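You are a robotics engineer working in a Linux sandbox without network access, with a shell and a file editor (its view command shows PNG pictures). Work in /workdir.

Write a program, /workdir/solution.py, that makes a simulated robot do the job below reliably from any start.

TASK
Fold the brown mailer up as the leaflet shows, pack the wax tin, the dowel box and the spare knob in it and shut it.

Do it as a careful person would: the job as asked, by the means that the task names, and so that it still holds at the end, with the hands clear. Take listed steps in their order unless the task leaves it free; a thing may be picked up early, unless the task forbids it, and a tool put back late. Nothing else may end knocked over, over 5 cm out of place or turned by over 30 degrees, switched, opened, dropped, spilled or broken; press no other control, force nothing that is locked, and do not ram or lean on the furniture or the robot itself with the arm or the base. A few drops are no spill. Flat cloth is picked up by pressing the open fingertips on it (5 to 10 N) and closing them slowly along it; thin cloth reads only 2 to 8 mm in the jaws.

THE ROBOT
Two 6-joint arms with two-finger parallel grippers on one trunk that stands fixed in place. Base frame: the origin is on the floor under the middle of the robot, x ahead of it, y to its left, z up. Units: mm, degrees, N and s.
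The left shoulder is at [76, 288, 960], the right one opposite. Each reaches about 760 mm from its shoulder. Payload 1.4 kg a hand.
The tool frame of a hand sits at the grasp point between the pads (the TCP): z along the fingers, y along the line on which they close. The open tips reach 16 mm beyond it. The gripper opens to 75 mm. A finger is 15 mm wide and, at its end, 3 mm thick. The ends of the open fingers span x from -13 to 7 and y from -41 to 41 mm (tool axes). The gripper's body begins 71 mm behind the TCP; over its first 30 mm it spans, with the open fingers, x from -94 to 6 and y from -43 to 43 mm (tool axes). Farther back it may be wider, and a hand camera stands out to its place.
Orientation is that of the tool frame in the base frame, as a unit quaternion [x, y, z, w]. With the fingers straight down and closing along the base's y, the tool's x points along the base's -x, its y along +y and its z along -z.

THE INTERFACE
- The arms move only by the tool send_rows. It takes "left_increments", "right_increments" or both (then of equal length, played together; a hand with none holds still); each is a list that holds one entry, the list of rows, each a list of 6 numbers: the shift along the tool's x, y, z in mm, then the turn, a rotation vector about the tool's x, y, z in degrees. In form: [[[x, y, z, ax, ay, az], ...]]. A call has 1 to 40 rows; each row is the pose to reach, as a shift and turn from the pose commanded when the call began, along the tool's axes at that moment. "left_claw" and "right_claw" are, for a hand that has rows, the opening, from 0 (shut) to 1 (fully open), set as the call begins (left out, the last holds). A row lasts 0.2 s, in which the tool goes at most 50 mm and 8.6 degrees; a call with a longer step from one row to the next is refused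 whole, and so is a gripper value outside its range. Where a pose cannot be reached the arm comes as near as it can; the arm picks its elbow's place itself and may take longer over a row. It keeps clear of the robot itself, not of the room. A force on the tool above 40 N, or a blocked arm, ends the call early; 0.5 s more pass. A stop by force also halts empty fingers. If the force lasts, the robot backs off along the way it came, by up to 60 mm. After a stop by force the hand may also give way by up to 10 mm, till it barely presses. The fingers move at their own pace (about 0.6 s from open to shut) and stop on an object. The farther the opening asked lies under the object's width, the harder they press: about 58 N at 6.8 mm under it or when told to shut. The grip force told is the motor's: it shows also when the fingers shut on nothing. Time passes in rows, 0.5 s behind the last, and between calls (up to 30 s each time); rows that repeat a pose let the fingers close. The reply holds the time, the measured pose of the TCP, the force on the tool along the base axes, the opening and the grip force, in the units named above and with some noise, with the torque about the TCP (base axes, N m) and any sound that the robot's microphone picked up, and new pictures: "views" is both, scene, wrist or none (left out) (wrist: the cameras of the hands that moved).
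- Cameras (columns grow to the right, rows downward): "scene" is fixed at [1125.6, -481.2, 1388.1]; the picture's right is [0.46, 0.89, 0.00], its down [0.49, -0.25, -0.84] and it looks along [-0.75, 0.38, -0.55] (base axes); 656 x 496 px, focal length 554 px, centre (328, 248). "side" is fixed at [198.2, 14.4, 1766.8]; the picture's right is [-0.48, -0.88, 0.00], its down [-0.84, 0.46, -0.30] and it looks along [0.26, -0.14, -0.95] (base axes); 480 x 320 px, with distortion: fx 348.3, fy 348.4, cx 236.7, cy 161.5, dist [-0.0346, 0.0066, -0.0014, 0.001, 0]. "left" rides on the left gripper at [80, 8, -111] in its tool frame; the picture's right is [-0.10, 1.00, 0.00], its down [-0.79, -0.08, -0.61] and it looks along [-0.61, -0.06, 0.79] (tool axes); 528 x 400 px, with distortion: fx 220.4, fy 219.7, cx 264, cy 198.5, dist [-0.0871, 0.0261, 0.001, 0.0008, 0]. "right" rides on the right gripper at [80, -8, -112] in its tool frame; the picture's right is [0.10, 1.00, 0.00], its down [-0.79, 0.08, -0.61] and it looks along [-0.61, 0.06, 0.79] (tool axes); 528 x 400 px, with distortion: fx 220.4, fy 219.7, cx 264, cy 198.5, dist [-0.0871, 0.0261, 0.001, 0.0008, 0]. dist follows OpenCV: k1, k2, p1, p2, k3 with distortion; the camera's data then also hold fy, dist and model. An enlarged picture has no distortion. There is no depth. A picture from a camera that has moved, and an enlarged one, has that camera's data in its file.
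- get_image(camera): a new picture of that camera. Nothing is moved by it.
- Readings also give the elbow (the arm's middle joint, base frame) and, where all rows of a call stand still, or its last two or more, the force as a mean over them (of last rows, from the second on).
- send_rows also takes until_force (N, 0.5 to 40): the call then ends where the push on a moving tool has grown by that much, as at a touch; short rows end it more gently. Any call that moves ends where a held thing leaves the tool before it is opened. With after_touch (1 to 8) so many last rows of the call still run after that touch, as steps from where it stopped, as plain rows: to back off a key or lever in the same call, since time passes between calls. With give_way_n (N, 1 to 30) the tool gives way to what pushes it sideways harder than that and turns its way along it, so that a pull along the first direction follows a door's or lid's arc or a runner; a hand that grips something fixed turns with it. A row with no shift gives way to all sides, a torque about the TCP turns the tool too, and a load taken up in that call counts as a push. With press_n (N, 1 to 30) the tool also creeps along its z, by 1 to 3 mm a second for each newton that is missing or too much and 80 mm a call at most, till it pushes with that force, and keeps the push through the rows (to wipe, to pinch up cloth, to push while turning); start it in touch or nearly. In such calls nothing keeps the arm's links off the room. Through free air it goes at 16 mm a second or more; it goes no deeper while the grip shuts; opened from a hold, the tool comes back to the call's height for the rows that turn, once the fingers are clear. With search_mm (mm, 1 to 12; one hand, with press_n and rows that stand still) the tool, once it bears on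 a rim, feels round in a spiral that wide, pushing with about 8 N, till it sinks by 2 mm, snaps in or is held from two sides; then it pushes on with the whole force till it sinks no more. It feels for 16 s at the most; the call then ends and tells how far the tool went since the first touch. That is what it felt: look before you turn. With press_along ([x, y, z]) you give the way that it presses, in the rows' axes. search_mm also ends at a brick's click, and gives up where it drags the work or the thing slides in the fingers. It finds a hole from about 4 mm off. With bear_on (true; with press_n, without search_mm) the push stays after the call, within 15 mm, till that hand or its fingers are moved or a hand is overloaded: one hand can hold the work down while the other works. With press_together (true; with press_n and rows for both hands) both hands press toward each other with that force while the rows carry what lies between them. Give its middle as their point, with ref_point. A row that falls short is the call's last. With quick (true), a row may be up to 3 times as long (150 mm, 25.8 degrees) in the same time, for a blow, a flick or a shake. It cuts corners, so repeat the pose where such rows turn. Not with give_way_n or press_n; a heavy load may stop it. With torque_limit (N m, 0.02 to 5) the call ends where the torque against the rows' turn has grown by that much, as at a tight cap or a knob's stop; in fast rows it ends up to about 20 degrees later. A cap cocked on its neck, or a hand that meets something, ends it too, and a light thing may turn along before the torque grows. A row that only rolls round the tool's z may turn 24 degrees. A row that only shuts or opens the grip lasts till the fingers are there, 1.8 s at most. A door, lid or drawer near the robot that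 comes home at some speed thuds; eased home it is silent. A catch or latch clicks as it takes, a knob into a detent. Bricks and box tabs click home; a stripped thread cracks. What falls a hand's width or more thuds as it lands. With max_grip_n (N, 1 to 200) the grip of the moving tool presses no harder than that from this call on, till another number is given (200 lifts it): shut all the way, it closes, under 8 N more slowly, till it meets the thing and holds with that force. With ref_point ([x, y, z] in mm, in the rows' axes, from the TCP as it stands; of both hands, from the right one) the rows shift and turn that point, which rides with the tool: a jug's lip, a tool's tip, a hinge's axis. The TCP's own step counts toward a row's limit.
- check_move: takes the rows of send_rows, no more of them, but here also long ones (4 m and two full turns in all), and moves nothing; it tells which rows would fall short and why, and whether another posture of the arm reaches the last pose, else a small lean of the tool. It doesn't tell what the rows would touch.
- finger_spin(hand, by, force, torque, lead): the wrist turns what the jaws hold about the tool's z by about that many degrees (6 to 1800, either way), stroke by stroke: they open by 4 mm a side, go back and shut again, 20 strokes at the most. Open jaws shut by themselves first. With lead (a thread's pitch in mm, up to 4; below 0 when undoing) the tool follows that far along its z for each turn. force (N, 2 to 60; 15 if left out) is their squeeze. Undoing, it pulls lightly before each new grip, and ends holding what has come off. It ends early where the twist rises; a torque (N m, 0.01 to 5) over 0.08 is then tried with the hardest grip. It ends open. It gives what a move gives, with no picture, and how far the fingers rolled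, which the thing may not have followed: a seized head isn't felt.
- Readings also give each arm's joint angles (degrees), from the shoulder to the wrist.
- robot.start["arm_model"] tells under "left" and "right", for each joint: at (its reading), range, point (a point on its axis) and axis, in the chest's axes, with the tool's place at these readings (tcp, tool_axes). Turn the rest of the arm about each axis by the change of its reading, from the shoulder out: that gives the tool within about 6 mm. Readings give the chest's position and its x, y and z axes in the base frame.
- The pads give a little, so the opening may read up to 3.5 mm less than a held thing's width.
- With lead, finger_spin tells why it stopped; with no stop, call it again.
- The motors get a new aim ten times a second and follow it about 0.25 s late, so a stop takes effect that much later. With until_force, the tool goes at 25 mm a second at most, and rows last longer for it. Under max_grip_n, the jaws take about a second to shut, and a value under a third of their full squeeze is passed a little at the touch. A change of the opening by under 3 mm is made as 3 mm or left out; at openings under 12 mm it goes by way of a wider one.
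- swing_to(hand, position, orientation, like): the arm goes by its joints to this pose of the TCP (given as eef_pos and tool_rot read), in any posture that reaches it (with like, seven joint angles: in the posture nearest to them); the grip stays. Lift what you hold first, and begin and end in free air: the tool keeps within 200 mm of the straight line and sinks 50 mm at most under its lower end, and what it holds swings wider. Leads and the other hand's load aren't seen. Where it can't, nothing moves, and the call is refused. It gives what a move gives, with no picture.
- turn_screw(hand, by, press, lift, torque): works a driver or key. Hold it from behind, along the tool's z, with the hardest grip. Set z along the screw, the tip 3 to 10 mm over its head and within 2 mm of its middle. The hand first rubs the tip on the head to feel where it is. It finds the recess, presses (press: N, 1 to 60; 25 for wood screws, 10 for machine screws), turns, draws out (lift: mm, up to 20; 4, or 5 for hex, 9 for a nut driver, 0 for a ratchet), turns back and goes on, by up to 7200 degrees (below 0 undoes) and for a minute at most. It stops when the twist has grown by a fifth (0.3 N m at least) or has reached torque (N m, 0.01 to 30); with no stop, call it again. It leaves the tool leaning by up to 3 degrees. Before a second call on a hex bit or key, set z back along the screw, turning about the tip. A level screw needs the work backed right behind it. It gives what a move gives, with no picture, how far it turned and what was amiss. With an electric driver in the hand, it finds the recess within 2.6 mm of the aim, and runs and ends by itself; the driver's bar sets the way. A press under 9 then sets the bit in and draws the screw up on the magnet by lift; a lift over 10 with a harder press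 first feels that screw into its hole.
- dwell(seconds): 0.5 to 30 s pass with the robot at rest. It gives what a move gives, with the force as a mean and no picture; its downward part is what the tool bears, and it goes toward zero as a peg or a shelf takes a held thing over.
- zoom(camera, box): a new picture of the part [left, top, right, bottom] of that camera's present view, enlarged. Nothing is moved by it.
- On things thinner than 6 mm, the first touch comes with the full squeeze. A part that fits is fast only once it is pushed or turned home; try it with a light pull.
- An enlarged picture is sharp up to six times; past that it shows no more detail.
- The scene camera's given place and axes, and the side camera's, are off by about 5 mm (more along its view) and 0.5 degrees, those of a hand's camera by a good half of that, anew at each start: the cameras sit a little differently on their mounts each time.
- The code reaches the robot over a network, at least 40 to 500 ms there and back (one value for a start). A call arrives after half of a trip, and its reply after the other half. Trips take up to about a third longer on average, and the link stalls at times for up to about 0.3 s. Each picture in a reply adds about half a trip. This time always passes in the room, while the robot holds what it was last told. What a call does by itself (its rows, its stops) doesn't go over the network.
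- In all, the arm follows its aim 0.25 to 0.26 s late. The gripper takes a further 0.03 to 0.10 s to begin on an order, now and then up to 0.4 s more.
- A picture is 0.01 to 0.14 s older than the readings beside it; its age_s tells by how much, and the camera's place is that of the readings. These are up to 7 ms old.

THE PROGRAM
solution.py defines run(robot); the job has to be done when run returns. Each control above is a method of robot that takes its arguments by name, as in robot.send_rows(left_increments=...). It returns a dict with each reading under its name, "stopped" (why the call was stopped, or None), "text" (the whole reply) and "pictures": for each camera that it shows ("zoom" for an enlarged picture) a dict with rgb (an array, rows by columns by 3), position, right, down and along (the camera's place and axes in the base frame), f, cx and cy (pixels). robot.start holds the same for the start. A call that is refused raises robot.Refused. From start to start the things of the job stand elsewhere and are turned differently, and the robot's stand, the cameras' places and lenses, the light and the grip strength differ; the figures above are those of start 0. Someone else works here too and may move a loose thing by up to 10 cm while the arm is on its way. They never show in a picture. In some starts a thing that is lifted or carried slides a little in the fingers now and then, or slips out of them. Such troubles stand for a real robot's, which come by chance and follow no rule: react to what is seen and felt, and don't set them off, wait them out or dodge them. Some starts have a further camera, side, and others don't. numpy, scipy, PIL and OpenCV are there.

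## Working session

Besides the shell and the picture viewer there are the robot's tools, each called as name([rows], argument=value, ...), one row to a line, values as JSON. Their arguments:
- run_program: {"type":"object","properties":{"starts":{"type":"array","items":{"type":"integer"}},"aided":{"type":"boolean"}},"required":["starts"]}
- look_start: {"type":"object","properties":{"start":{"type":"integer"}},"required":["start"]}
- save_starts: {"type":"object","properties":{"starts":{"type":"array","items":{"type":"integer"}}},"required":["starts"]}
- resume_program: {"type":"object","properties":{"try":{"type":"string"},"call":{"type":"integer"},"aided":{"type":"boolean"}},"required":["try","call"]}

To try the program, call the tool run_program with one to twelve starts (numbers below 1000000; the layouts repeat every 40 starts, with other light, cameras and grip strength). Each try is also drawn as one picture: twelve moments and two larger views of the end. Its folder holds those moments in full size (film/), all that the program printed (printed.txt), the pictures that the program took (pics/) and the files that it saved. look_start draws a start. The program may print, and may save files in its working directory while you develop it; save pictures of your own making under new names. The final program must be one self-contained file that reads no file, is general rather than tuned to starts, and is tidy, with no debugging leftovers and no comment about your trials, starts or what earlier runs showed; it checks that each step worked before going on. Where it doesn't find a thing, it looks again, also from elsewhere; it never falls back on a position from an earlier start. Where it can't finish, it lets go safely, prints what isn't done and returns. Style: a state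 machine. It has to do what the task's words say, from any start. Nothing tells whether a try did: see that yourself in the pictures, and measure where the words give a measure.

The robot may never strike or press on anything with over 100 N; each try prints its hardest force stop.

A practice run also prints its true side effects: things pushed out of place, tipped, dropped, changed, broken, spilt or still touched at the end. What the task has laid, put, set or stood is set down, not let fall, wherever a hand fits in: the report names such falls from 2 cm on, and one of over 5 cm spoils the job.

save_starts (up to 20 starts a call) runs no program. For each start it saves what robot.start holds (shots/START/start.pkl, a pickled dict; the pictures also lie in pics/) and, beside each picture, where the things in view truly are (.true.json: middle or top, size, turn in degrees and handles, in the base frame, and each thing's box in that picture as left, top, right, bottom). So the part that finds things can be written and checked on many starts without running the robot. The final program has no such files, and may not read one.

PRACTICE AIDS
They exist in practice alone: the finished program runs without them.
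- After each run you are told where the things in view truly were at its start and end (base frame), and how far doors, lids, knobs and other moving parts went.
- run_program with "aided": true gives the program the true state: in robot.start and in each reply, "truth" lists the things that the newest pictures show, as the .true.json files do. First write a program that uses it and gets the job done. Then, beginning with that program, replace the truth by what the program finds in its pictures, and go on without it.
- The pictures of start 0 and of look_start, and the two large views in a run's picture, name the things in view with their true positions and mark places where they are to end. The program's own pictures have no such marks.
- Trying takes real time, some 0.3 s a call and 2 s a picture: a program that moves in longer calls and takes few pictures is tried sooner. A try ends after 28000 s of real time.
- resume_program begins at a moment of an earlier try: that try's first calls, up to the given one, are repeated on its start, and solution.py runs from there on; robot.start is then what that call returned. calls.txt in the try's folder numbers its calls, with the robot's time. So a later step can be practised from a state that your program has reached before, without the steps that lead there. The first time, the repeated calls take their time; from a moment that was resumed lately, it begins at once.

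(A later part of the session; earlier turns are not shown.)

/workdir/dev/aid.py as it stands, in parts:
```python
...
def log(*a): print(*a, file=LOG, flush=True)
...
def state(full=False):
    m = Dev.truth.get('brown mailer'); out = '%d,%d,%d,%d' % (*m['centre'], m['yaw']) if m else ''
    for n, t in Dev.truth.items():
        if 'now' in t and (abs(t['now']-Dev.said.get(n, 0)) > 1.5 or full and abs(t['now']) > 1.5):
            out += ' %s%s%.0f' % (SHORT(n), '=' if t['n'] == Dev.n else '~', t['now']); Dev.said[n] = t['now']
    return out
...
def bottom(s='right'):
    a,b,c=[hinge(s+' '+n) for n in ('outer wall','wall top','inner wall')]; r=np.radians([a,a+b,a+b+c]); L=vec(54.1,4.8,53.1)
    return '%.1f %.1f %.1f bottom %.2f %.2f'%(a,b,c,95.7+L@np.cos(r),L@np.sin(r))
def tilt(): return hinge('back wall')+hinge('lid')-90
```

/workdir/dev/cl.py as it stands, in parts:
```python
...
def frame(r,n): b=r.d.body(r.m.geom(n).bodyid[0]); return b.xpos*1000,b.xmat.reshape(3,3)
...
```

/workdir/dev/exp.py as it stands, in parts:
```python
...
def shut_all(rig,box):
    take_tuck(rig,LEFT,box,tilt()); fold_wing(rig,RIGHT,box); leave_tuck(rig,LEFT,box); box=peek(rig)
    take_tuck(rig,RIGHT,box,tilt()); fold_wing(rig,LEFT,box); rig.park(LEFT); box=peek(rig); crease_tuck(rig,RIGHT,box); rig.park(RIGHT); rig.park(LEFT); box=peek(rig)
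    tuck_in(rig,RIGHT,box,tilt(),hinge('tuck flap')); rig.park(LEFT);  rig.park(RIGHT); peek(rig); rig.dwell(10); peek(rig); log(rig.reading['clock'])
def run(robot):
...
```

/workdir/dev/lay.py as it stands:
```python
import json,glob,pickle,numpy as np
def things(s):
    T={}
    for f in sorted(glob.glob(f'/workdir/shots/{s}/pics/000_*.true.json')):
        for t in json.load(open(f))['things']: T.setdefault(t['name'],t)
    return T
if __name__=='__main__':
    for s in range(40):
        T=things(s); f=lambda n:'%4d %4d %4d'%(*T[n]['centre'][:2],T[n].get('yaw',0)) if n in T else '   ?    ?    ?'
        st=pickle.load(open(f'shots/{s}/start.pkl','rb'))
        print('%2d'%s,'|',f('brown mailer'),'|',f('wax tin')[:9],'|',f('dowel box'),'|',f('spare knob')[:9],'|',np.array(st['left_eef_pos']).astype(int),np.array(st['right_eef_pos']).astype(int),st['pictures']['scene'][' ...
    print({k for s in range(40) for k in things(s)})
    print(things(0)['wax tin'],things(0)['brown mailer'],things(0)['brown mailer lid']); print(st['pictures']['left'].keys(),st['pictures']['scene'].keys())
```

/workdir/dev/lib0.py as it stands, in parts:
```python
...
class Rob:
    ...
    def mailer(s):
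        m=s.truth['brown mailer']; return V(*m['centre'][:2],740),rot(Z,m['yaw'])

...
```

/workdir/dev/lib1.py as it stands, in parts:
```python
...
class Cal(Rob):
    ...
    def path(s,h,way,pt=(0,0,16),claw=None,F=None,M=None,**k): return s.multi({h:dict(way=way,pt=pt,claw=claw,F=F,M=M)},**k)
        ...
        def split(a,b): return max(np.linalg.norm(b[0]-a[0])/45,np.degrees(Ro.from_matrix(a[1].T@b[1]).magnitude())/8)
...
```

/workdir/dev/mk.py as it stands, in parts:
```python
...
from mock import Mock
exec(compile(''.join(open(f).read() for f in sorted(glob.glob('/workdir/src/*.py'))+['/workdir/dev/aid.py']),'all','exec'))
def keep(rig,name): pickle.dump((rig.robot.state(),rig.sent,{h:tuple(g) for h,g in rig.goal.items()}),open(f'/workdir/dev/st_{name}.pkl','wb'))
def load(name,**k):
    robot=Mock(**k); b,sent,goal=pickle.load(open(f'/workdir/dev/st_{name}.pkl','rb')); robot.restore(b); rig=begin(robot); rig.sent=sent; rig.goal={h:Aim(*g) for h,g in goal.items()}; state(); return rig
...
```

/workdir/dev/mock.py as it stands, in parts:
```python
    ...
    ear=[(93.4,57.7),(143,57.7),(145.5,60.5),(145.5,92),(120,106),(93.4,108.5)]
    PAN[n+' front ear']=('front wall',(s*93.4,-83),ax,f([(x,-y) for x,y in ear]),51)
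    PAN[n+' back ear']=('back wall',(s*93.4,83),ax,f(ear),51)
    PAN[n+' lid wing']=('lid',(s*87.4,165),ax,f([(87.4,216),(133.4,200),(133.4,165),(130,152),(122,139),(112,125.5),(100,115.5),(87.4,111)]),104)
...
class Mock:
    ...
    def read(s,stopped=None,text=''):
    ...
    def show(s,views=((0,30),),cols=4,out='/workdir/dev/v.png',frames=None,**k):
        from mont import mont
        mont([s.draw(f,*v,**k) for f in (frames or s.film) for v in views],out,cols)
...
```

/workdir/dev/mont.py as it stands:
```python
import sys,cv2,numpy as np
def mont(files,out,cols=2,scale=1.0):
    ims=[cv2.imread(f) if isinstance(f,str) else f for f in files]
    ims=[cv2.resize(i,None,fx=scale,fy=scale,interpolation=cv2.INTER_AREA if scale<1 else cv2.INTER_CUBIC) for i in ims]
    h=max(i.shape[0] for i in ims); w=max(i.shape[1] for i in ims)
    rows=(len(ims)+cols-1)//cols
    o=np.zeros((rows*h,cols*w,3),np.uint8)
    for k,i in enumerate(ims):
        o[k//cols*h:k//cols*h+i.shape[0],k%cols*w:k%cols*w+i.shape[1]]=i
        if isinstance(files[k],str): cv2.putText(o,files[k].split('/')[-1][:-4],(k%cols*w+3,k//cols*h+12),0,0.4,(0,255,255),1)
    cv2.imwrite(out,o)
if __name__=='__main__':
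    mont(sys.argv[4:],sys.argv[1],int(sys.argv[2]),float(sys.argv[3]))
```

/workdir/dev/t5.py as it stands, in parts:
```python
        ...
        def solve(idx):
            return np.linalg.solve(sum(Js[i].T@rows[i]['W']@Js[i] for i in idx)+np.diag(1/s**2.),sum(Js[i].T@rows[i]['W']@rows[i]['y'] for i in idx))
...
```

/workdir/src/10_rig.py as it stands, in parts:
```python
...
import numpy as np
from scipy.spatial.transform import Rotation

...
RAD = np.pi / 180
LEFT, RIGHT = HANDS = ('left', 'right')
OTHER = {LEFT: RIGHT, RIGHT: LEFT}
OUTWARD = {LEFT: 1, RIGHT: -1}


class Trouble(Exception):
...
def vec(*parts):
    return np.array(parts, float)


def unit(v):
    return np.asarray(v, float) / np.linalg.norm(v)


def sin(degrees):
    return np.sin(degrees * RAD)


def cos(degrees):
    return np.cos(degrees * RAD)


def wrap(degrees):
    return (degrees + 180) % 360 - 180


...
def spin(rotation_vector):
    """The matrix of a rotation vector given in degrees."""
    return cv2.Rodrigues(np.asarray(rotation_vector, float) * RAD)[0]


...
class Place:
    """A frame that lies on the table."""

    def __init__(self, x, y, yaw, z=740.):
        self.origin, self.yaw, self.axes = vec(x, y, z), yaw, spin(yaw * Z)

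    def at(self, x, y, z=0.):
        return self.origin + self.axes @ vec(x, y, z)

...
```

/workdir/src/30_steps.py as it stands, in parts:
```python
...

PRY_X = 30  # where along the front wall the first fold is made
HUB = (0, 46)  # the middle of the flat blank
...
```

View /workdir/dev/v.png

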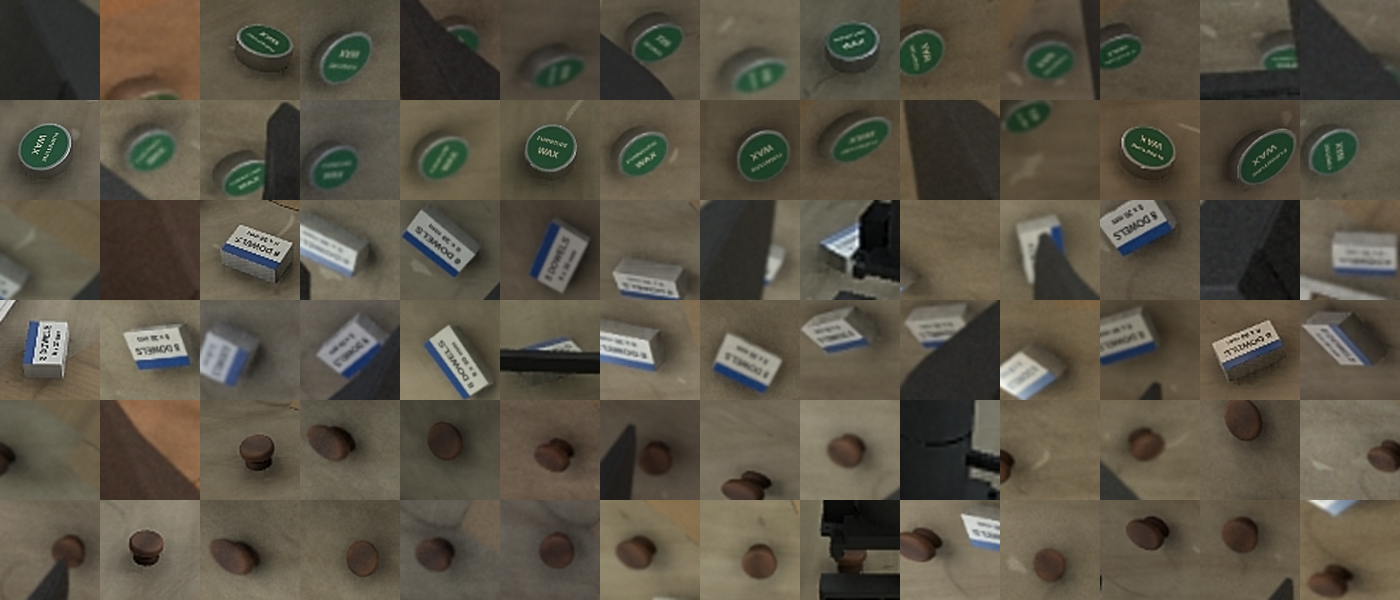

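```bash
cd /workdir
cat > src/20_sight.py <<'EOF'


# ------------------------------------------------------------------ pictures

CARD_TINT = .17  # by how much the card is browner than the table
GREY_TINT = -.12  # what is less brown than this is neither card nor table


def grid(*ranges):
    """All combinations of the values in these ranges, one in each row."""
    return np.stack(np.meshgrid(*ranges, indexing='ij'), -1).reshape(-1, len(ranges))


def around(middle, reach, step):
    count = int(np.ceil(reach / step))
    return middle + step * np.arange(-count, count + 1)


def ramp(values, zero, one):
    return np.clip((values - zero) / (one - zero), 0, 1)


def sample(image, pixels, outside=0.):
    """The image's values at these pixels."""
    flat = pixels.reshape(-1, 2).astype(np.float32)
    rows = np.concatenate([flat, np.zeros((-len(flat) % 1024, 2), np.float32)]).reshape(-1, 1024, 2)
    values = cv2.remap(image, rows, None, cv2.INTER_LINEAR, borderValue=outside)
    return values.ravel()[:len(flat)].reshape(pixels.shape[:-1])


class Sight:
    """An undistorted picture, whose colours are told as logarithms against the table's."""

    def __init__(self, camera, picture, table_tint=None):
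        self.camera, self.position = camera, vec(*picture['position'])
        self.axes = Rotation.from_matrix(np.array([picture[axis] for axis in ('right', 'down', 'along')]).T).as_matrix()
        self.lens = np.array([[picture['f'], 0, picture['cx'] - .5],
                              [0, picture.get('fy', picture['f']), picture['cy'] - .5], [0, 0, 1]])
        rgb = cv2.undistort(np.ascontiguousarray(picture['rgb']), self.lens, vec(*picture.get('dist', [0] * 5)))
        red, green, blue = cv2.split(np.log(cv2.GaussianBlur(rgb.astype(np.float32), (0, 0), .8) + 4))
        light, red, yellow = (red + green + blue) / 3, red - green, green - blue
        tint = 1.5 * red + .5 * yellow
        self.table_tint = self.commonest_tint(tint, light) if table_tint is None else table_tint
        table = (abs(tint - self.table_tint) < .04) & (light > 3.8)
        self.light, self.red, self.yellow = (
            image - (float(np.median(image[table])) if table.any() else 0.) for image in (light, red, yellow))
        self.tint = tint - float(self.table_tint)
        self.card = np.where(self.tint > GREY_TINT, 2 * ramp(self.tint, .04, .13) - 1, np.float32(0))

    def commonest_tint(self, tint, light):
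        """The table's tint: that which, together with the card's, covers most of the table."""
        pixels = self.project(grid(np.arange(320, 660, 6), np.arange(-500, 500, 6), [TABLE]))
        tints = sample(tint, pixels)[sample(light, pixels) > 3.8]
        levels = np.arange(.08, .5, .005)[:, None]
        count = lambda level: np.exp(-((tints - level) / .025) ** 2).sum(1)
        return levels[np.argmax(count(levels) + .7 * count(levels + CARD_TINT)), 0]

    def nudge(self, by):
        self.position, self.axes = self.position + by[:3], spin(by[3:]) @ self.axes

    def project(self, points):
        rays = (points - self.position) @ (self.axes @ self.lens.T)
        return rays[..., :2] / np.maximum(rays[..., 2:], 1e-3)

    def rays(self, pixels):
        """The lines of sight through these pixels, each 1 mm deep."""
        return np.c_[pixels, np.ones(len(pixels))] @ (self.axes @ np.linalg.inv(self.lens)).T


def sweep(evidence, xs, ys, yaws):
    """The best of these places for a thing, and its score there.

    Each piece of evidence is a sight, an image of it, points of the thing and their weights.
    """
    shifts, best = grid(xs, ys, [TABLE]).astype(np.float32), (-np.inf, None)
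    for yaw in yaws:
        turn, scores = spin(yaw * Z), np.zeros(len(shifts))
        for sight, image, points, weights in evidence:
            matrix = sight.axes @ sight.lens.T
            rays = (((shifts - sight.position) @ matrix).astype(np.float32)[:, None]
                    + (points @ turn.T @ matrix).astype(np.float32))
            scores += sample(image, rays[..., :2] / np.maximum(rays[..., 2:], 1e-3)) @ weights
        if scores.max() > best[0]:
            best = scores.max(), Place(*shifts[np.argmax(scores), :2], yaw)
    return best[1], best[0]
EOF
cat > src/22_mailer.py <<'EOF'


# ------------------------------------------------------------------ seeing the mailer

FRONT, BACK, LID, TUCK = 'front wall', 'back wall', 'lid', 'tuck flap'
FRONT_EAR, BACK_EAR, WING, OUTER, TOP, INNER = 'front ear', 'back ear', 'wing', 'outer wall', 'wall top', 'inner wall'
Panel = namedtuple('Panel', 'parent pivot axis outline')


def cut_panels():
    """The blank's panels, each with its crease. Those that come in pairs are named with their side."""
    def both_sides(half):
        return [(x, y) for x, y in half] + [(-x, y) for x, y in half[::-1]]

    corner = [(61.3 + 22 * cos(angle), 247.2 + 22 * sin(angle)) for angle in range(0, 91, 18)]
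    notch = [(11 * cos(angle), 11 * sin(angle) - 109.3) for angle in (0, 45, 80)]
    ear = [(93.4, 57.7), (143, 57.7), (145.5, 60.5), (145.5, 92), (120, 106), (93.4, 108.5)]
    wing = [(87.4, 216), (133.4, 200), (133.4, 165), (130, 152), (122, 139), (112, 125.5), (100, 115.5), (87.4, 111)]
    panels = {'base': Panel(None, None, None, both_sides([(95.7, -56), (95.7, 56)])),
              FRONT: Panel('base', -56 * Y, -X, both_sides([(93.4, -56), (93.4, -109.3)] + notch)),
              BACK: Panel('base', 56 * Y, X, both_sides([(93.4, 56), (93.4, 110.1)])),
              LID: Panel(BACK, 110.1 * Y, X, both_sides([(87.4, 110.1), (87.4, 219.6)])),
              TUCK: Panel(LID, 219.6 * Y, X, both_sides([(83.3, 219.6)] + corner))}
    for side in (1, -1):
        for name, parent, outline in (
                (FRONT_EAR, FRONT, [(x, -y) for x, y in ear]), (BACK_EAR, BACK, ear), (WING, LID, wing),
                (OUTER, 'base', [(95.7, -56), (149.8, -56), (149.8, 56), (95.7, 56)]),
                (TOP, (OUTER, side), [(149.8, -54), (154.6, -54), (154.6, 54), (149.8, 54)]),
                (INNER, (TOP, side), [(154.6, -53.5), (207.7, -51), (207.7, 51), (154.6, 53.5)])):
            panels[name, side] = Panel(parent, side * outline[0][0] * X, -side * Y, [(side * x, y) for x, y in outline])
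    return panels


class Blank:
    """The flat blank as the cameras need it: a map of its panels and points along their edges."""

    CORNER = vec(-215, -115)

    def __init__(self, spacing=7):
        self.panels = cut_panels()
        self.index = {name: k for k, name in enumerate(self.panels)}
        self.moves = np.eye(len(self.panels))  # which panel goes along with which crease
        self.map = np.full((780, 860), -1, np.int16)
        edges = []
        for k, panel in enumerate(self.panels.values()):
            if panel.parent:
                self.moves[k] += self.moves[self.index[panel.parent]]
            outline = np.array(panel.outline, np.float32)
            cv2.fillPoly(self.map, [np.rint((outline - self.CORNER) * 2).astype(np.int32)], k)
            turning = np.sign(cv2.contourArea(outline, oriented=True))
            for start, end in zip(outline, np.roll(outline, -1, 0)):
                count, (dx, dy) = round(np.linalg.norm(end - start) / spacing), turning * unit(end - start)
                edges += [(k, *(start + (end - start) * (n + .5) / count), 0, dy, -dx, 0) for n in range(count)]
        edges = np.array(edges)
        self.owners, self.points, self.outward = edges[:, 0].astype(int), edges[:, 1:4], edges[:, 4:]

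    def panel_at(self, points):
        cells = np.clip((points[..., :2] - self.CORNER) * 2 + .5, 0, (859, 779)).astype(int)
        return self.map[cells[..., 1], cells[..., 0]]


BLANK = Blank()
Edges = namedtuple('Edges', 'owners points pixels across scale bare')


class Mailer:
    """What is known of the mailer: x, y and yaw of its base, then the angle of each crease."""

    def __init__(self):
        self.state = np.zeros(2 + len(BLANK.panels))

    def __getitem__(self, crease):
        return self.state[2 + BLANK.index[crease]]

    def __setitem__(self, crease, angle):
        self.state[2 + BLANK.index[crease]] = angle

    @property
    def box(self):
        return Place(*self.state[:3])

    @box.setter
    def box(self, place):
        self.state[:3] = *place.origin[:2], wrap(place.yaw)

    def frames(self):
        """The axes and the origin of the blank's frame, as each panel has carried it along."""
        axes, origins = [self.box.axes], [self.box.at(0, 0, .8)]
        for panel, angle in zip(list(BLANK.panels.values())[1:], self.state[3:]):
            parent, turn = BLANK.index[panel.parent], spin(panel.axis * angle)
            axes.append(axes[parent] @ turn)
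            origins.append(origins[parent] + axes[parent] @ (panel.pivot - turn @ panel.pivot))
        return np.array(axes), np.array(origins)

    def outline(self):
        axes, origins = self.frames()
        return origins[BLANK.owners] + np.einsum('nij,nj->ni', axes[BLANK.owners], BLANK.points)

    @staticmethod
    def cast(frames, eye, rays):
        """The panel that each ray meets first, or -1, and at what depth."""
        axes, origins = frames
        start, local = np.einsum('kij,ki->kj', axes, eye - origins)[:, None], rays @ axes
        depth = -start[..., 2] / (local[..., 2] + 1e-12)
        met = BLANK.panel_at(start + local * depth[..., None]) == np.arange(len(axes))[:, None]
        depth = np.where(met & (depth > 0), depth, np.inf)
        return np.where(np.isfinite(depth.min(0)), depth.argmin(0), -1), depth.min(0)

    def surface(self, sight, count):
        """About so many points that are spread over the mailer as the sight shows it, in the base's frame."""
        corners = np.clip(sight.project(self.outline()), -300, 900)
        low, high = corners.min(0), corners.max(0)
        step = np.sqrt(np.prod(high - low + 1) / count / 2)
        rays = sight.rays(grid(np.arange(low[0], high[0] + 1, step), np.arange(low[1], high[1] + 1, step)))
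        panel, depth = self.cast(self.frames(), sight.position, rays)
        return self.box.local(sight.position + rays[panel >= 0] * depth[panel >= 0, None])

    def edges(self, sight, frames):
        """The points on the panels' edges that the sight should show. Bare ones have no card behind them."""
        owners = BLANK.owners
        axes = frames[0][owners]
        points = frames[1][owners] + np.einsum('nij,nj->ni', axes, BLANK.points)
        outward, normal = np.einsum('nij,nj->ni', axes, BLANK.outward), axes[:, :, 2]
        pixels, toward = sight.project(points), points - sight.position
        along = sight.project(points + np.cross(normal, outward)) - pixels
        across = along[:, ::-1] * (1, -1) / (np.linalg.norm(along, axis=1, keepdims=True) + 1e-9)
        across *= np.sign(((sight.project(points + outward) - pixels) * across).sum(1, keepdims=True))
        depth = toward @ sight.axes[:, 2]
        facing = abs((toward * normal).sum(1)) / np.linalg.norm(toward, axis=1)
        seen = np.flatnonzero((depth > 40) & (facing > .15) & (pixels > 3).all(1)
                              & (pixels < np.array(sight.tint.shape[::-1]) - 4).all(1))
        owners, points, normal, pixels, across, depth = (
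            values[seen] for values in (owners, points, normal, pixels, across, depth))
        scale = sight.lens[0, 0] / depth
        probe = across * np.maximum(2, 2 * scale)[:, None]
        panel, met = self.cast(frames, sight.position, sight.rays(np.r_[pixels - probe / 2, pixels + probe]))
        (inner, outer), (inner_depth, _) = np.split(panel, 2), np.split(met, 2)
        stands_out = (outer < 0) | (abs((frames[0][outer, :, 2] * normal).sum(1)) < cos(20))
        seen = ((inner == owners) | (inner_depth > depth - 1)) & stands_out
        rim = .8 * normal * np.sign(((sight.project(points + normal) - pixels) * across).sum(1, keepdims=True))
        points = points + rim * (outer < 0)[:, None]
        return Edges(owners[seen], points[seen], sight.project(points[seen]), across[seen], scale[seen], outer[seen] < 0)


def trace(sight, edges, reach):
    """For each edge point: how far off across it the picture has its edge, how clearly, and whether it is hidden."""
    reach = int(max(2, reach * np.median(edges.scale)))
    width = max(2, reach // 3)
    steps = np.arange(-reach - width - 1, reach + width + 2)
    along = edges.across[:, None, ::-1] * (1, -1) * max(1.5, width / 2)
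    line = edges.pixels[:, None] + edges.across[:, None] * steps[:, None]
    tint, light = (sample(image, np.array([line - along, line, line + along]), -2.).mean(0)
                   for image in (sight.tint, sight.light))

    def sides(profile):
        windows = np.lib.stride_tricks.sliding_window_view(profile, width, 1).mean(2)
        return windows[:, :-width - 1], windows[:, width + 1:]

    (tint_in, tint_out), (light_in, light_out) = sides(tint), sides(light)
    robot = ((tint_out < GREY_TINT) & (light_out < -.35)) | (light_out < -1.5)
    contrast = np.where(edges.bare[:, None], (tint_in - tint_out) / CARD_TINT,
                        abs(light_in - light_out) / .2 * (tint_out > CARD_TINT / 2))
    contrast = contrast * ((tint_in > CARD_TINT / 2) & ~robot)
    before, peak, after = contrast[:, :-2], contrast[:, 1:-1], contrast[:, 2:]
    steps = np.arange(-reach, reach + 1)
    clarity = np.minimum(peak, 1) * ((peak >= before) & (peak >= after)) * np.exp(-.5 * (steps / reach) ** 2)
    best = np.arange(len(clarity)), clarity.argmax(1)
    fraction = .5 * (before - after)[best] / np.minimum((before - 2 * peak + after)[best], -1e-6)
    hidden = (tint_in[:, 1] < GREY_TINT) | robot[:, -2]
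    return steps[best[1]] + np.clip(fraction, -.5, .5), clarity[best], hidden


def agreement(mailer, sights, reach=2.5):
    """Edge by edge, how well the sights bear the mailer out (about -1 to 1), and the panel that it belongs to."""
    frames, votes, owners = mailer.frames(), [np.zeros(0)], [np.zeros(0, int)]
    for sight in sights:
        edges = mailer.edges(sight, frames)
        if len(edges.owners):
            _, clarity, hidden = trace(sight, edges, reach)
            votes.append(np.where(edges.bare, 2.5 * clarity - 1, 1.2 * clarity - .3).clip(-1, 1)[~hidden])
            owners.append(edges.owners[~hidden])
    return np.concatenate(votes), np.concatenate(owners)


def misfit(mailer, sight, reach):
    """The offsets of the edges in pixels, their weights, and how they go with the mailer's state and the camera's."""
    axes, origins = frames = mailer.frames()
    edges = mailer.edges(sight, frames)
    if not len(edges.owners):
        return np.zeros(0), np.zeros(0), np.zeros((0, len(mailer.state) + 6))
    offsets, clarity, _ = trace(sight, edges, reach)
    pull = np.stack([((sight.project(edges.points + axis) - edges.pixels) * edges.across).sum(1)
                     for axis in (X, Y, Z)], 1)
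    turning = lambda pivot: np.cross(edges.points - pivot, pull) * RAD
    slopes = [pull[:, 0], pull[:, 1], turning(origins[0]) @ Z]
    for k, panel in list(enumerate(BLANK.panels.values()))[1:]:
        slopes.append(turning(origins[k] + axes[k] @ panel.pivot) @ axes[k] @ panel.axis * BLANK.moves[edges.owners, k])
    spread = np.maximum(.5, max(.5, reach / 3) * edges.scale)
    weights = ramp(clarity, .2, .7) * np.where(edges.bare, 1, .5)
    return offsets / spread, weights, np.c_[np.array(slopes).T, -pull, -turning(sight.position)] / spread[:, None]


def fit(mailer, sights, spread, slack, reaches):
    """Draws the mailer, and the cameras as far as their slack lets them, to the edges in the sights.

    Spread is the doubt in each part of the mailer's state. Returns the information on all that was fitted.
    """
    size = len(mailer.state)
    prior = 1 / np.r_[spread, np.tile(slack, len(sights))] ** 2
    moved = np.zeros(len(prior))
    for reach in reaches:
        parts = [misfit(mailer, sight, reach) for sight in sights]
        offsets, weights, slopes = (np.concatenate(values) for values in zip(*parts))
        slopes = np.c_[slopes[:, :size], block_diag(*[part[2][:, size:] for part in parts])]
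        step = np.zeros(len(prior))
        for tolerance in (4, 3, 2, 1.5, 1.5, 1.5):
            trust = weights / (1 + ((offsets - slopes @ step) / tolerance) ** 2) ** 2 / 5
            information = slopes.T @ (slopes * trust[:, None])
            step = np.linalg.solve(information + np.diag(prior), slopes.T @ (trust * offsets) - prior * moved)
        moved += step
        mailer.state += step[:size]
        for sight, by in zip(sights, step[size:].reshape(-1, 6)):
            sight.nudge(by)
    return information


def find_roughly(mailer, sights, reach, turn):
    """Puts the mailer where, within that reach and turn, it covers the most card."""
    surfaces = [mailer.surface(sight, 120) for sight in sights]
    evidence = [(sight, sight.card, points, np.full(len(points), 1 / max(len(points), 1)))
                for sight, points in zip(sights, surfaces)]
    while max(reach, 3 * turn) > 8:
        step, (x, y, yaw) = min(20, max(reach, 3 * turn) / 5), mailer.state[:3]
        mailer.box, _ = sweep(evidence, around(x, reach, step), around(y, reach, step), around(yaw, turn, step / 2))
        reach, turn = step, step / 2


def find_crease(mailer, sights, crease, low, high):
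    """Sets the crease to the angle between low and high that the sights bear out best."""
    length = 160 if crease in (BACK, LID) else 50
    angles = np.linspace(low, high, 2 + int((high - low) * RAD * length / 4.5))
    scores = []
    for mailer[crease] in angles:
        scores.append(agreement(mailer, sights, 3)[0].sum())
    mailer[crease] = angles[np.argmax(scores)]
EOF
python3 - <<'EOF'
import re
p='/workdir/src/10_rig.py'; s=open(p).read()
s=s.replace("from scipy.spatial.transform import Rotation","from scipy.linalg import block_diag\nfrom scipy.optimize import least_squares\nfrom scipy.spatial.transform import Rotation")
s=s.replace("OUTWARD = {LEFT: 1, RIGHT: -1}\n","OUTWARD = {LEFT: 1, RIGHT: -1}\nTABLE = 740.  # the height of the table's top\n")
s=s.replace("""    def __init__(self, x, y, yaw, z=740.):
        self.origin, self.yaw, self.axes = vec(x, y, z), yaw, spin(yaw * Z)""","""    def __init__(self, x, y, yaw):
        self.origin, self.yaw, self.axes = vec(x, y, TABLE), yaw, spin(yaw * Z)""")
open(p,'w').write(s)
EOF
cat > dev/sol.py <<'EOF'
# loads src/*.py into this module, plus drawing helpers
import glob,sys,os,pickle,json,time
os.environ['OMP_NUM_THREADS']=os.environ['OPENBLAS_NUM_THREADS']='1'
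sys.path.insert(0,'/workdir/dev')
for _f in sorted(glob.glob('/workdir/src/*.py')): exec(compile(open(_f).read(),_f,'exec'))
from mont import mont
from lay import things
np.set_printoptions(precision=1,suppress=True,linewidth=220)
def picture_of(s):
    l=s.light+4.5; r,y=s.red+.09,s.yellow+.2; g=l-(r-y)/3
    return np.clip(np.exp(np.dstack([g-y,g,g+r]))*1.3,0,255).astype(np.uint8)
def draw(m,s,crop=True,size=400,reach=2.5):
    im=picture_of(s); e=m.edges(s,m.frames()); P=s.project(m.outline()); H,W=im.shape[:2]
    lo,hi=(np.clip(P.min(0)-15,0,(W-50,H-50)).astype(int),np.clip(P.max(0)+15,50,(W,H)).astype(int)) if crop else (np.zeros(2,int),np.array([W,H]))
    k=min(size/(hi[0]-lo[0]),size*.8/(hi[1]-lo[1])); im=cv2.resize(im[lo[1]:hi[1],lo[0]:hi[0]],None,fx=k,fy=k,interpolation=cv2.INTER_CUBIC)
    if len(e.owners):
        o,c,h=trace(s,e,reach)
        for p,ci,hi_,b in zip((e.pixels+.5-lo)*k-.5,c,h,e.bare): cv2.circle(im,tuple((p*8).round().astype(int)),8,(255,80,0) if hi_ else ((0,255,0) if b else (255,255,0)) if ci>.4 else (0,0,255) if b else (255,0,255),-1,cv2.LINE_AA,3)
    return im
def start(s): return pickle.load(open(f'/workdir/shots/{s}/start.pkl','rb'))
EOF
cat > dev/v1.py <<'EOF'
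from sol import *
for s in range(40):
    st=start(s); T=things(s)['brown mailer']; t0=time.time()
    S=[Sight(c,p) for c,p in st['pictures'].items()]; t1=time.time()
    m=Mailer(); m.box=Place(400,0,0); find_roughly(m,[x for x in S if x.camera!='side'],260,180); t2=time.time()
    tr=vec(*T['centre'][:2],T['yaw']); err=lambda: np.r_[m.state[:2]-tr[:2],wrap(m.state[2]-tr[2])]
    out='%2d %s'%(s,err()); m0=m.state.copy()
    for x in S:
        m.state=m0.copy(); p0,a0=x.position,x.axes
        fit(m,[x],np.full(19,1e-3),vec(8,8,8,4,4,4),(30,20,12,8,5,3,2)); v,o=agreement(m,[x])
        out+=' | %s %.2f n%3d %5.2f'%(x.camera[:2],x.table_tint,len(v),v.mean() if len(v) else 0)
    print(out,'%.1f %.1f %.1f'%(t1-t0,t2-t1,time.time()-t2),flush=True)
EOF
cd dev && python3 v1.py
```

```text
 0 [12.  -2.8  2.2] | sc 0.24 n227  0.65 | ri 0.44 n176 -0.41 | le 0.16 n204  0.33 | si 0.23 n169  0.41 0.1 0.3 0.1
 1 [-4.8 -9.  -1.1] | sc 0.16 n233  0.62 | ri 0.17 n206  0.43 | le 0.18 n213  0.33 | si 0.20 n161  0.39 0.1 0.3 0.1
 2 [-2.6  1.4  0.2] | sc 0.28 n222  0.60 | ri 0.24 n172  0.34 | le 0.32 n219  0.35 | si 0.22 n183  0.45 0.0 0.3 0.1
 3 [  5.  -13.2   2. ] | sc 0.12 n205  0.49 | ri 0.19 n180  0.23 | le 0.22 n194  0.22 | si 0.18 n141  0.29 0.1 0.3 0.1
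 4 [ -0.6 -18.   -2.9] | sc 0.32 n205  0.29 | ri 0.26 n 76 -0.04 | le 0.30 n190  0.43 | si 0.17 n166  0.52 0.0 0.3 0.1
 5 [  4.8 -11.2  -3. ] | sc 0.28 n173  0.47 | ri 0.26 n172  0.37 | le 0.27 n177  0.29 | si 0.29 n141  0.26 0.1 0.3 0.1
 6 [ 7.6 12.6  1.1] | sc 0.17 n190  0.61 | ri 0.21 n191  0.35 | le 0.18 n191  0.32 | si 0.11 n220  0.61 0.1 0.4 0.1
 7 [ 1.   0.  -0.9] | sc 0.18 n229  0.56 | ri 0.21 n198  0.45 | le 0.20 n204  0.17 | si 0.22 n154  0.25 0.0 0.4 0.1
 8 [ 1.4  0.8 -0.9] | sc 0.14 n231  0.59 | ri 0.15 n198  0.34 | le 0.12 n208  0.18 | si 0.13 n192  0.39 0.0 0.3 0.1
 9 [  6.8 -11.   -1.1] | sc 0.24 n203  0.65 | ri 0.22 n171  0.39 | le 0.26 n167  0.27 | si 0.28 n167  0.40 0.0 0.3 0.1
10 [12.  -1.2  3. ] | sc 0.28 n233  0.59 | ri 0.26 n153  0.03 | le 0.24 n198  0.28 | si 0.18 n203  0.43 0.1 0.3 0.1
11 [  64.   -79.2 -134.7] | sc 0.26 n199 -0.84 | ri 0.28 n175 -0.87 | le 0.27 n204 -0.74 | si 0.30 n165 -0.68 0.1 0.3 0.1
12 [ 73.8 -78.8 125. ] | sc 0.39 n232 -0.69 | ri 0.33 n212 -0.79 | le 0.35 n216 -0.78 | si 0.38 n153 -0.61 0.0 0.3 0.1
13 [-1.6 10.6  0. ] | sc 0.27 n211  0.62 | ri 0.21 n153  0.37 | le 0.30 n171  0.41 | si 0.23 n169  0.52 0.0 0.3 0.1
14 [10.2 -5.4  2.1] | sc 0.17 n229  0.71 | ri 0.20 n136 -0.78 | le 0.18 n195  0.34 | si 0.12 n184  0.45 0.1 0.3 0.1
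15 [-18.8   3.   -1.1] | sc 0.25 n171  0.52 | ri 0.21 n139  0.23 | le 0.26 n215  0.20 | si 0.17 n196  0.50 0.1 0.4 0.1
16 [4.2 3.6 2. ] | sc 0.27 n187  0.50 | ri 0.25 n179  0.50 | le 0.28 n182  0.47 | si 0.29 n138  0.37 0.1 0.3 0.1
17 [-10.2 -22.6  -5.1] | sc 0.25 n162  0.09 | ri 0.32 n162 -0.85 | le 0.25 n209  0.45 | si 0.22 n149  0.40 0.0 0.3 0.1
18 [-4.6  1.2 -1.2] | sc 0.23 n212  0.58 | ri 0.26 n182  0.38 | le 0.31 n214  0.38 | si 0.23 n135  0.37 0.0 0.3 0.1
19 [ 15.2 -28.2   5.1] | sc 0.28 n191 -0.08 | ri 0.19 n156 -0.25 | le 0.26 n162 -0.38 | si 0.19 n118  0.30 0.0 0.3 0.1
20 [ -4.2 -17.8   4. ] | sc 0.20 n198  0.38 | ri 0.16 n124  0.24 | le 0.22 n213  0.35 | si 0.31 n177  0.55 0.0 0.3 0.1
21 [  45. -103.  116.] | sc 0.27 n209 -0.72 | ri 0.20 n203 -0.76 | le 0.25 n190 -0.74 | si 0.27 n170 -0.61 0.0 0.3 0.1
22 [  57.6   25.  -112. ] | sc 0.22 n168 -0.60 | ri 0.24 n170 -0.78 | le 0.20 n 73 -0.60 | si 0.31 n224 -0.66 0.0 0.3 0.1
23 [-7.  8.  1.] | sc 0.21 n206  0.56 | ri 0.28 n200  0.40 | le 0.19 n217  0.32 | si 0.21 n197  0.54 0.0 0.3 0.1
24 [ 55.4 -97.8 120. ] | sc 0.27 n183 -0.67 | ri 0.43 n138 -0.75 | le 0.29 n197 -0.77 | si 0.18 n225 -0.61 0.1 0.3 0.1
25 [  3.4 -15.2  -3.1] | sc 0.24 n215  0.58 | ri 0.21 n104  0.31 | le 0.37 n214  0.33 | si 0.26 n162  0.46 0.0 0.3 0.1
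26 [  75.4  -64.4 -118.4] | sc 0.12 n233 -0.68 | ri 0.20 n199 -0.83 | le 0.15 n208 -0.72 | si 0.19 n179 -0.54 0.0 0.3 0.1
27 [-3.8 -2.2  0.1] | sc 0.21 n220  0.61 | ri 0.21 n169  0.29 | le 0.24 n191  0.27 | si 0.19 n111  0.40 0.0 0.3 0.1
28 [2.8 2.8 1. ] | sc 0.27 n208  0.64 | ri 0.33 n178  0.34 | le 0.21 n160  0.37 | si 0.21 n159  0.43 0.0 0.3 0.1
29 [ -13.8  -86.  -122. ] | sc 0.31 n201 -0.73 | ri 0.29 n213 -0.70 | le 0.31 n208 -0.83 | si 0.28 n186 -0.79 0.0 0.3 0.1
30 [  68.2  -33.  -128.9] | sc 0.23 n189 -0.67 | ri 0.27 n139 -0.70 | le 0.22 n177 -0.72 | si 0.23 n146 -0.57 0.0 0.3 0.1
31 [ 4.4  9.8 -1.2] | sc 0.32 n206  0.42 | ri 0.34 n166  0.38 | le 0.40 n177  0.24 | si 0.34 n104  0.24 0.0 0.3 0.1
32 [  3.  -11.6   1.2] | sc 0.20 n191  0.51 | ri 0.22 n152  0.36 | le 0.16 n174  0.29 | si 0.24 n 91  0.29 0.1 0.3 0.1
33 [11.2  1.2  0.9] | sc 0.27 n206  0.63 | ri 0.19 n169  0.38 | le 0.20 n209  0.24 | si 0.37 n204  0.52 0.1 0.3 0.1
34 [   3.2 -101.8 -124.9] | sc 0.26 n186 -0.68 | ri 0.21 n195 -0.71 | le 0.20 n206 -0.73 | si 0.25 n156 -0.79 0.0 0.3 0.1
35 [ 6.  -3.4  0.8] | sc 0.09 n232  0.57 | ri 0.10 n178  0.45 | le 0.09 n202  0.38 | si 0.10 n167  0.45 0.0 0.3 0.1
36 [-14.    0.8   1.1] | sc 0.22 n205  0.54 | ri 0.27 n135  0.23 | le 0.26 n193  0.27 | si 0.26 n135  0.38 0.1 0.3 0.1
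37 [  0.4 -18.8   4.1] | sc 0.43 n218  0.11 | ri 0.32 n206  0.36 | le 0.34 n208  0.15 | si 0.32 n225  0.52 0.1 0.3 0.1
38 [ -17.2  -70.  -123.2] | sc 0.22 n194 -0.77 | ri 0.27 n195 -0.71 | le 0.17 n204 -0.87 | si 0.22 n182 -0.77 0.1 0.4 0.1
39 [ 2.2  6.8 -0.8] | sc 0.20 n225  0.56 | ri 0.20 n199  0.50 | le 0.19 n190  0.30 | si 0.24 n171  0.41 0.1 0.3 0.1
```

```bash
cd /workdir && python3 - <<'EOF'
p='/workdir/src/22_mailer.py'; s=open(p).read()
a=s.index("    def surface("); b=s.index("    def edges(")
s=s[:a]+'''    def surface(self, sight, spacing=22):
        """Points that are spread evenly over the mailer as it looks from the sight's side, in the base's frame."""
        way = unit(self.box.origin - sight.position)
        right = unit(np.cross(way, X))
        span = around(0, 300, spacing)
        eye = self.box.origin - 1e4 * way
        rays = self.box.origin + grid(span, span) @ np.array([right, np.cross(way, right)]) - eye
        panel, depth = self.cast(self.frames(), eye, rays)
        return self.box.local(eye + rays[panel >= 0] * depth[panel >= 0, None])

'''+s[b:]
s=s.replace("mailer.surface(sight, 120)","mailer.surface(sight)").replace("step, (x, y, yaw) = min(20, max(reach, 3 * turn) / 5)","step, (x, y, yaw) = min(14, max(reach, 3 * turn) / 5)")
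open(p,'w').write(s)
EOF
cat > dev/v1.py <<'EOF'
from sol import *
ims=[]
for s in range(40):
    st=start(s); T=things(s)['brown mailer']; t0=time.time()
    S=[Sight(c,p) for c,p in st['pictures'].items()]; t1=time.time()
    m=Mailer(); m.box=Place(400,0,0); find_roughly(m,[x for x in S if x.camera!='side'],260,180); t2=time.time()
    tr=vec(*T['centre'][:2],T['yaw']); err=lambda: np.r_[m.state[:2]-tr[:2],wrap(m.state[2]-tr[2])]
    out='%2d %s'%(s,err().round().astype(int)); m0=m.state.copy(); bad=abs(err()).max()>20
    for x in S:
        m.state=m0.copy()
        fit(m,[x],np.full(19,1e-3),vec(8,8,8,4,4,4),(30,20,12,8,5,3,2)); v,o=agreement(m,[x])
        out+=' %s %.2f'%(x.camera[:2],v.mean() if len(v) else 0); bad|=v.mean()<.1
        if s in (0,3,14): ims.append(draw(m,x))
    if bad: print(out,'%.1f'%(t2-t1),flush=True)
mont(ims,'v.png',4)
EOF
cd dev && python3 v1.py
```

```text
 0 [8 2 9] sc 0.11 ri -0.37 le -0.57 si 0.39 0.9
11 [-4  8 -2] sc 0.51 ri 0.06 le 0.38 si 0.39 1.1
14 [-4  0 -2] sc 0.72 ri -0.80 le 0.35 si 0.47 1.0
22 [-20 -23   4] sc 0.44 ri -0.01 le -0.12 si 0.51 0.9
23 [-19  -6   2] sc 0.58 ri 0.40 le -0.16 si 0.55 1.1
24 [-3  0 -1] sc 0.60 ri 0.30 le -0.54 si 0.55 1.0
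36 [-4 -3  4] sc 0.08 ri 0.24 le 0.27 si 0.38 1.0
38 [11 26  0] sc 0.58 ri 0.44 le 0.31 si 0.44 1.1
```

View /workdir/dev/v.png

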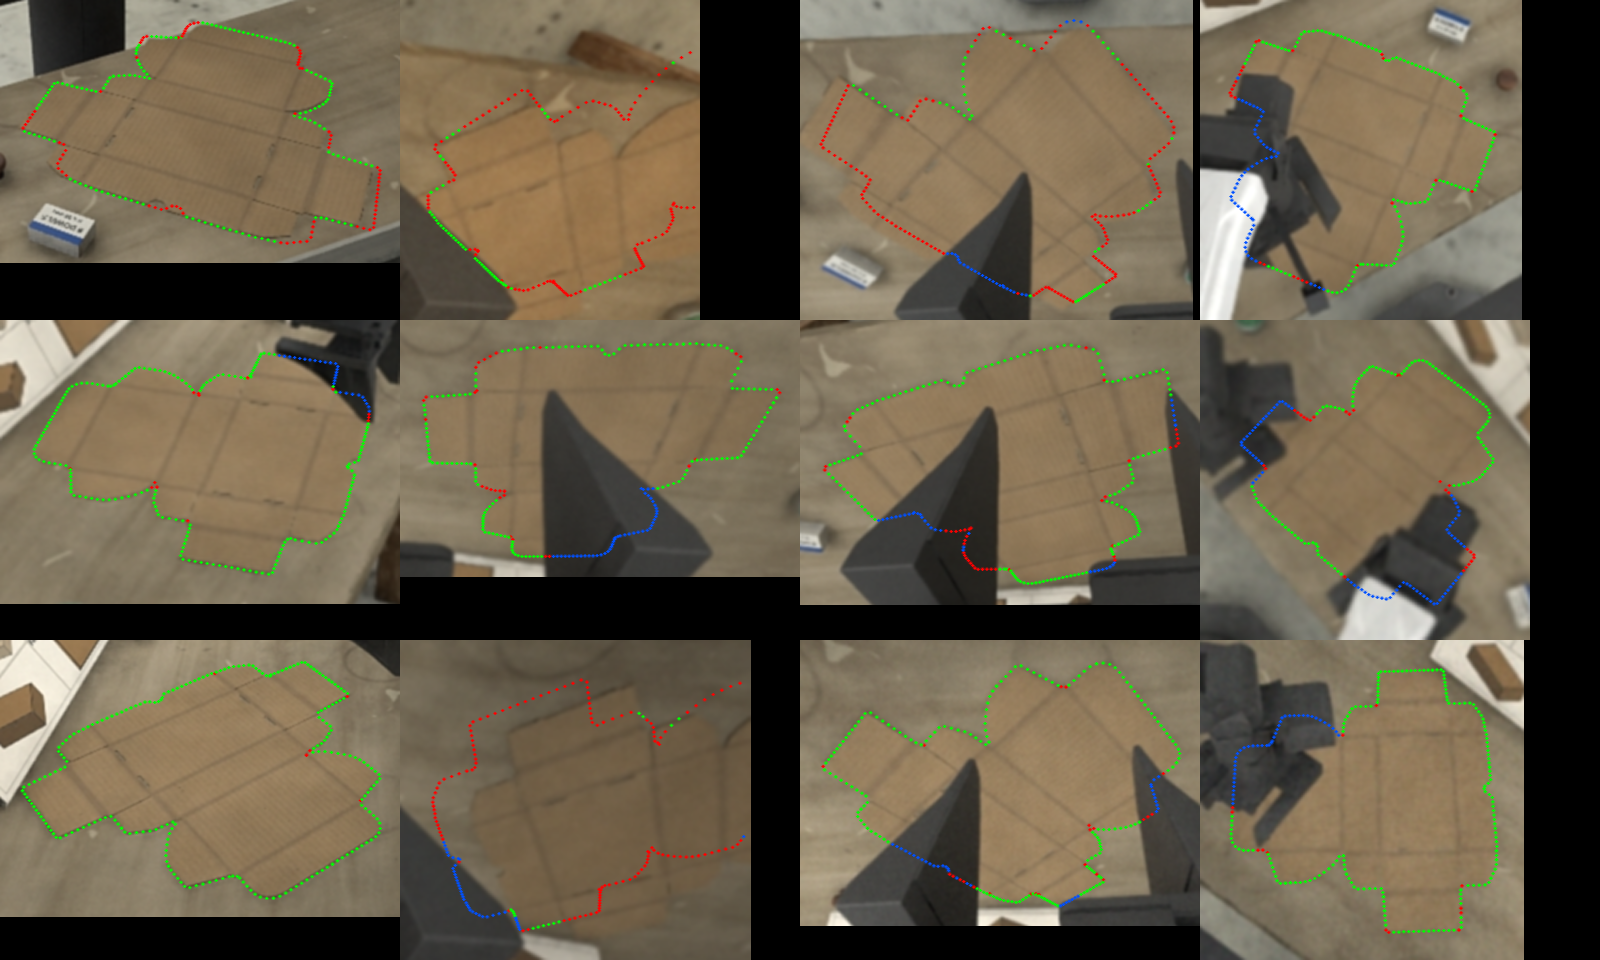

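```bash
cd /workdir && cat > dev/v1.py <<'EOF'
from sol import *
ims=[]
for s in range(40):
    st=start(s); T=things(s)['brown mailer']; t0=time.time()
    S=[Sight(c,p) for c,p in st['pictures'].items()]; t1=time.time()
    m=Mailer(); m.box=Place(400,0,0); find_roughly(m,[x for x in S if x.camera!='side'],260,180); t2=time.time()
    tr=vec(*T['centre'][:2],T['yaw']); err=lambda: np.r_[m.state[:2]-tr[:2],wrap(m.state[2]-tr[2])]
    out='%2d %s'%(s,err().round().astype(int)); m0=m.state.copy(); bad=abs(err()).max()>20
    for x in S:
        m.state=m0.copy(); find_roughly(m,[x],50,12); e=err()
        fit(m,[x],np.full(19,1e-3),vec(8,8,8,4,4,4),(20,12,8,5,3,2)); v,o=agreement(m,[x])
        out+=' %s %.2f'%(x.camera[:2],v.mean() if len(v) else 0)
        if v.mean()<.15:
            bad=True; out+=str(e); ims+=[draw(m,x,False,264),cv2.resize(cv2.applyColorMap((ramp(x.tint,-.3,.4)*255).astype(np.uint8),cv2.COLORMAP_TURBO),(264,200))]
    if bad: print(out,'%.1f'%(t2-t1),flush=True)
mont(ims,'v.png',4)
EOF
cd dev && python3 v1.py
```

```text
 0 [8 2 9] sc 0.66 ri -0.44[-30.8  -4.4  12.3] le 0.32 si 0.41 0.8
 4 [-10 -10   3] sc 0.70 ri -0.00[-39.2 -36.4   7.6] le 0.44 si 0.53 0.8
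 6 [ 8 19 -1] sc 0.62 ri -0.02[10.8 26.  -2.4] le 0.23 si 0.61 0.9
10 [6 1 1] sc 0.62 ri 0.15[ 7.   4.2 -2.1] le 0.29 si 0.44 0.9
11 [-4  8 -2] sc 0.52 ri 0.08[-15.6  -6.   -1.1] le 0.37 si 0.41 0.9
14 [-4  0 -2] sc 0.71 ri -0.28[ 7.6 46.8  0. ] le 0.34 si 0.47 0.8
18 [-10  -9  -4] sc 0.60 ri -0.46[-16.8 -39.   -9.2] le 0.38 si 0.37 0.9
19 [  9 -20   3] sc 0.29 ri 0.21 le -0.09[  3.2 -27.    1.5] si 0.29 0.9
22 [-20 -23   4] sc 0.49 ri 0.04[ 16.8 -40.   -1. ] le -0.10[-23.2 -16.    2.5] si 0.51 0.7
23 [-19  -6   2] sc 0.57 ri -0.06[-29.  -29.2   1.9] le -0.55[-29.   43.8   3.4] si 0.54 0.9
24 [-3  0 -1] sc 0.58 ri 0.30 le -0.11[-10.4 -56.   -0.9] si 0.55 0.9
30 [ 0 -7  0] sc 0.62 ri -0.50[-33.  -53.    3.1] le 0.35 si 0.56 0.8
33 [15 16 -2] sc 0.63 ri -0.61[ 5.4 45.6  1.3] le 0.24 si 0.51 0.9
38 [11 26  0] sc 0.58 ri 0.43 le 0.33 si 0.46 0.9
```

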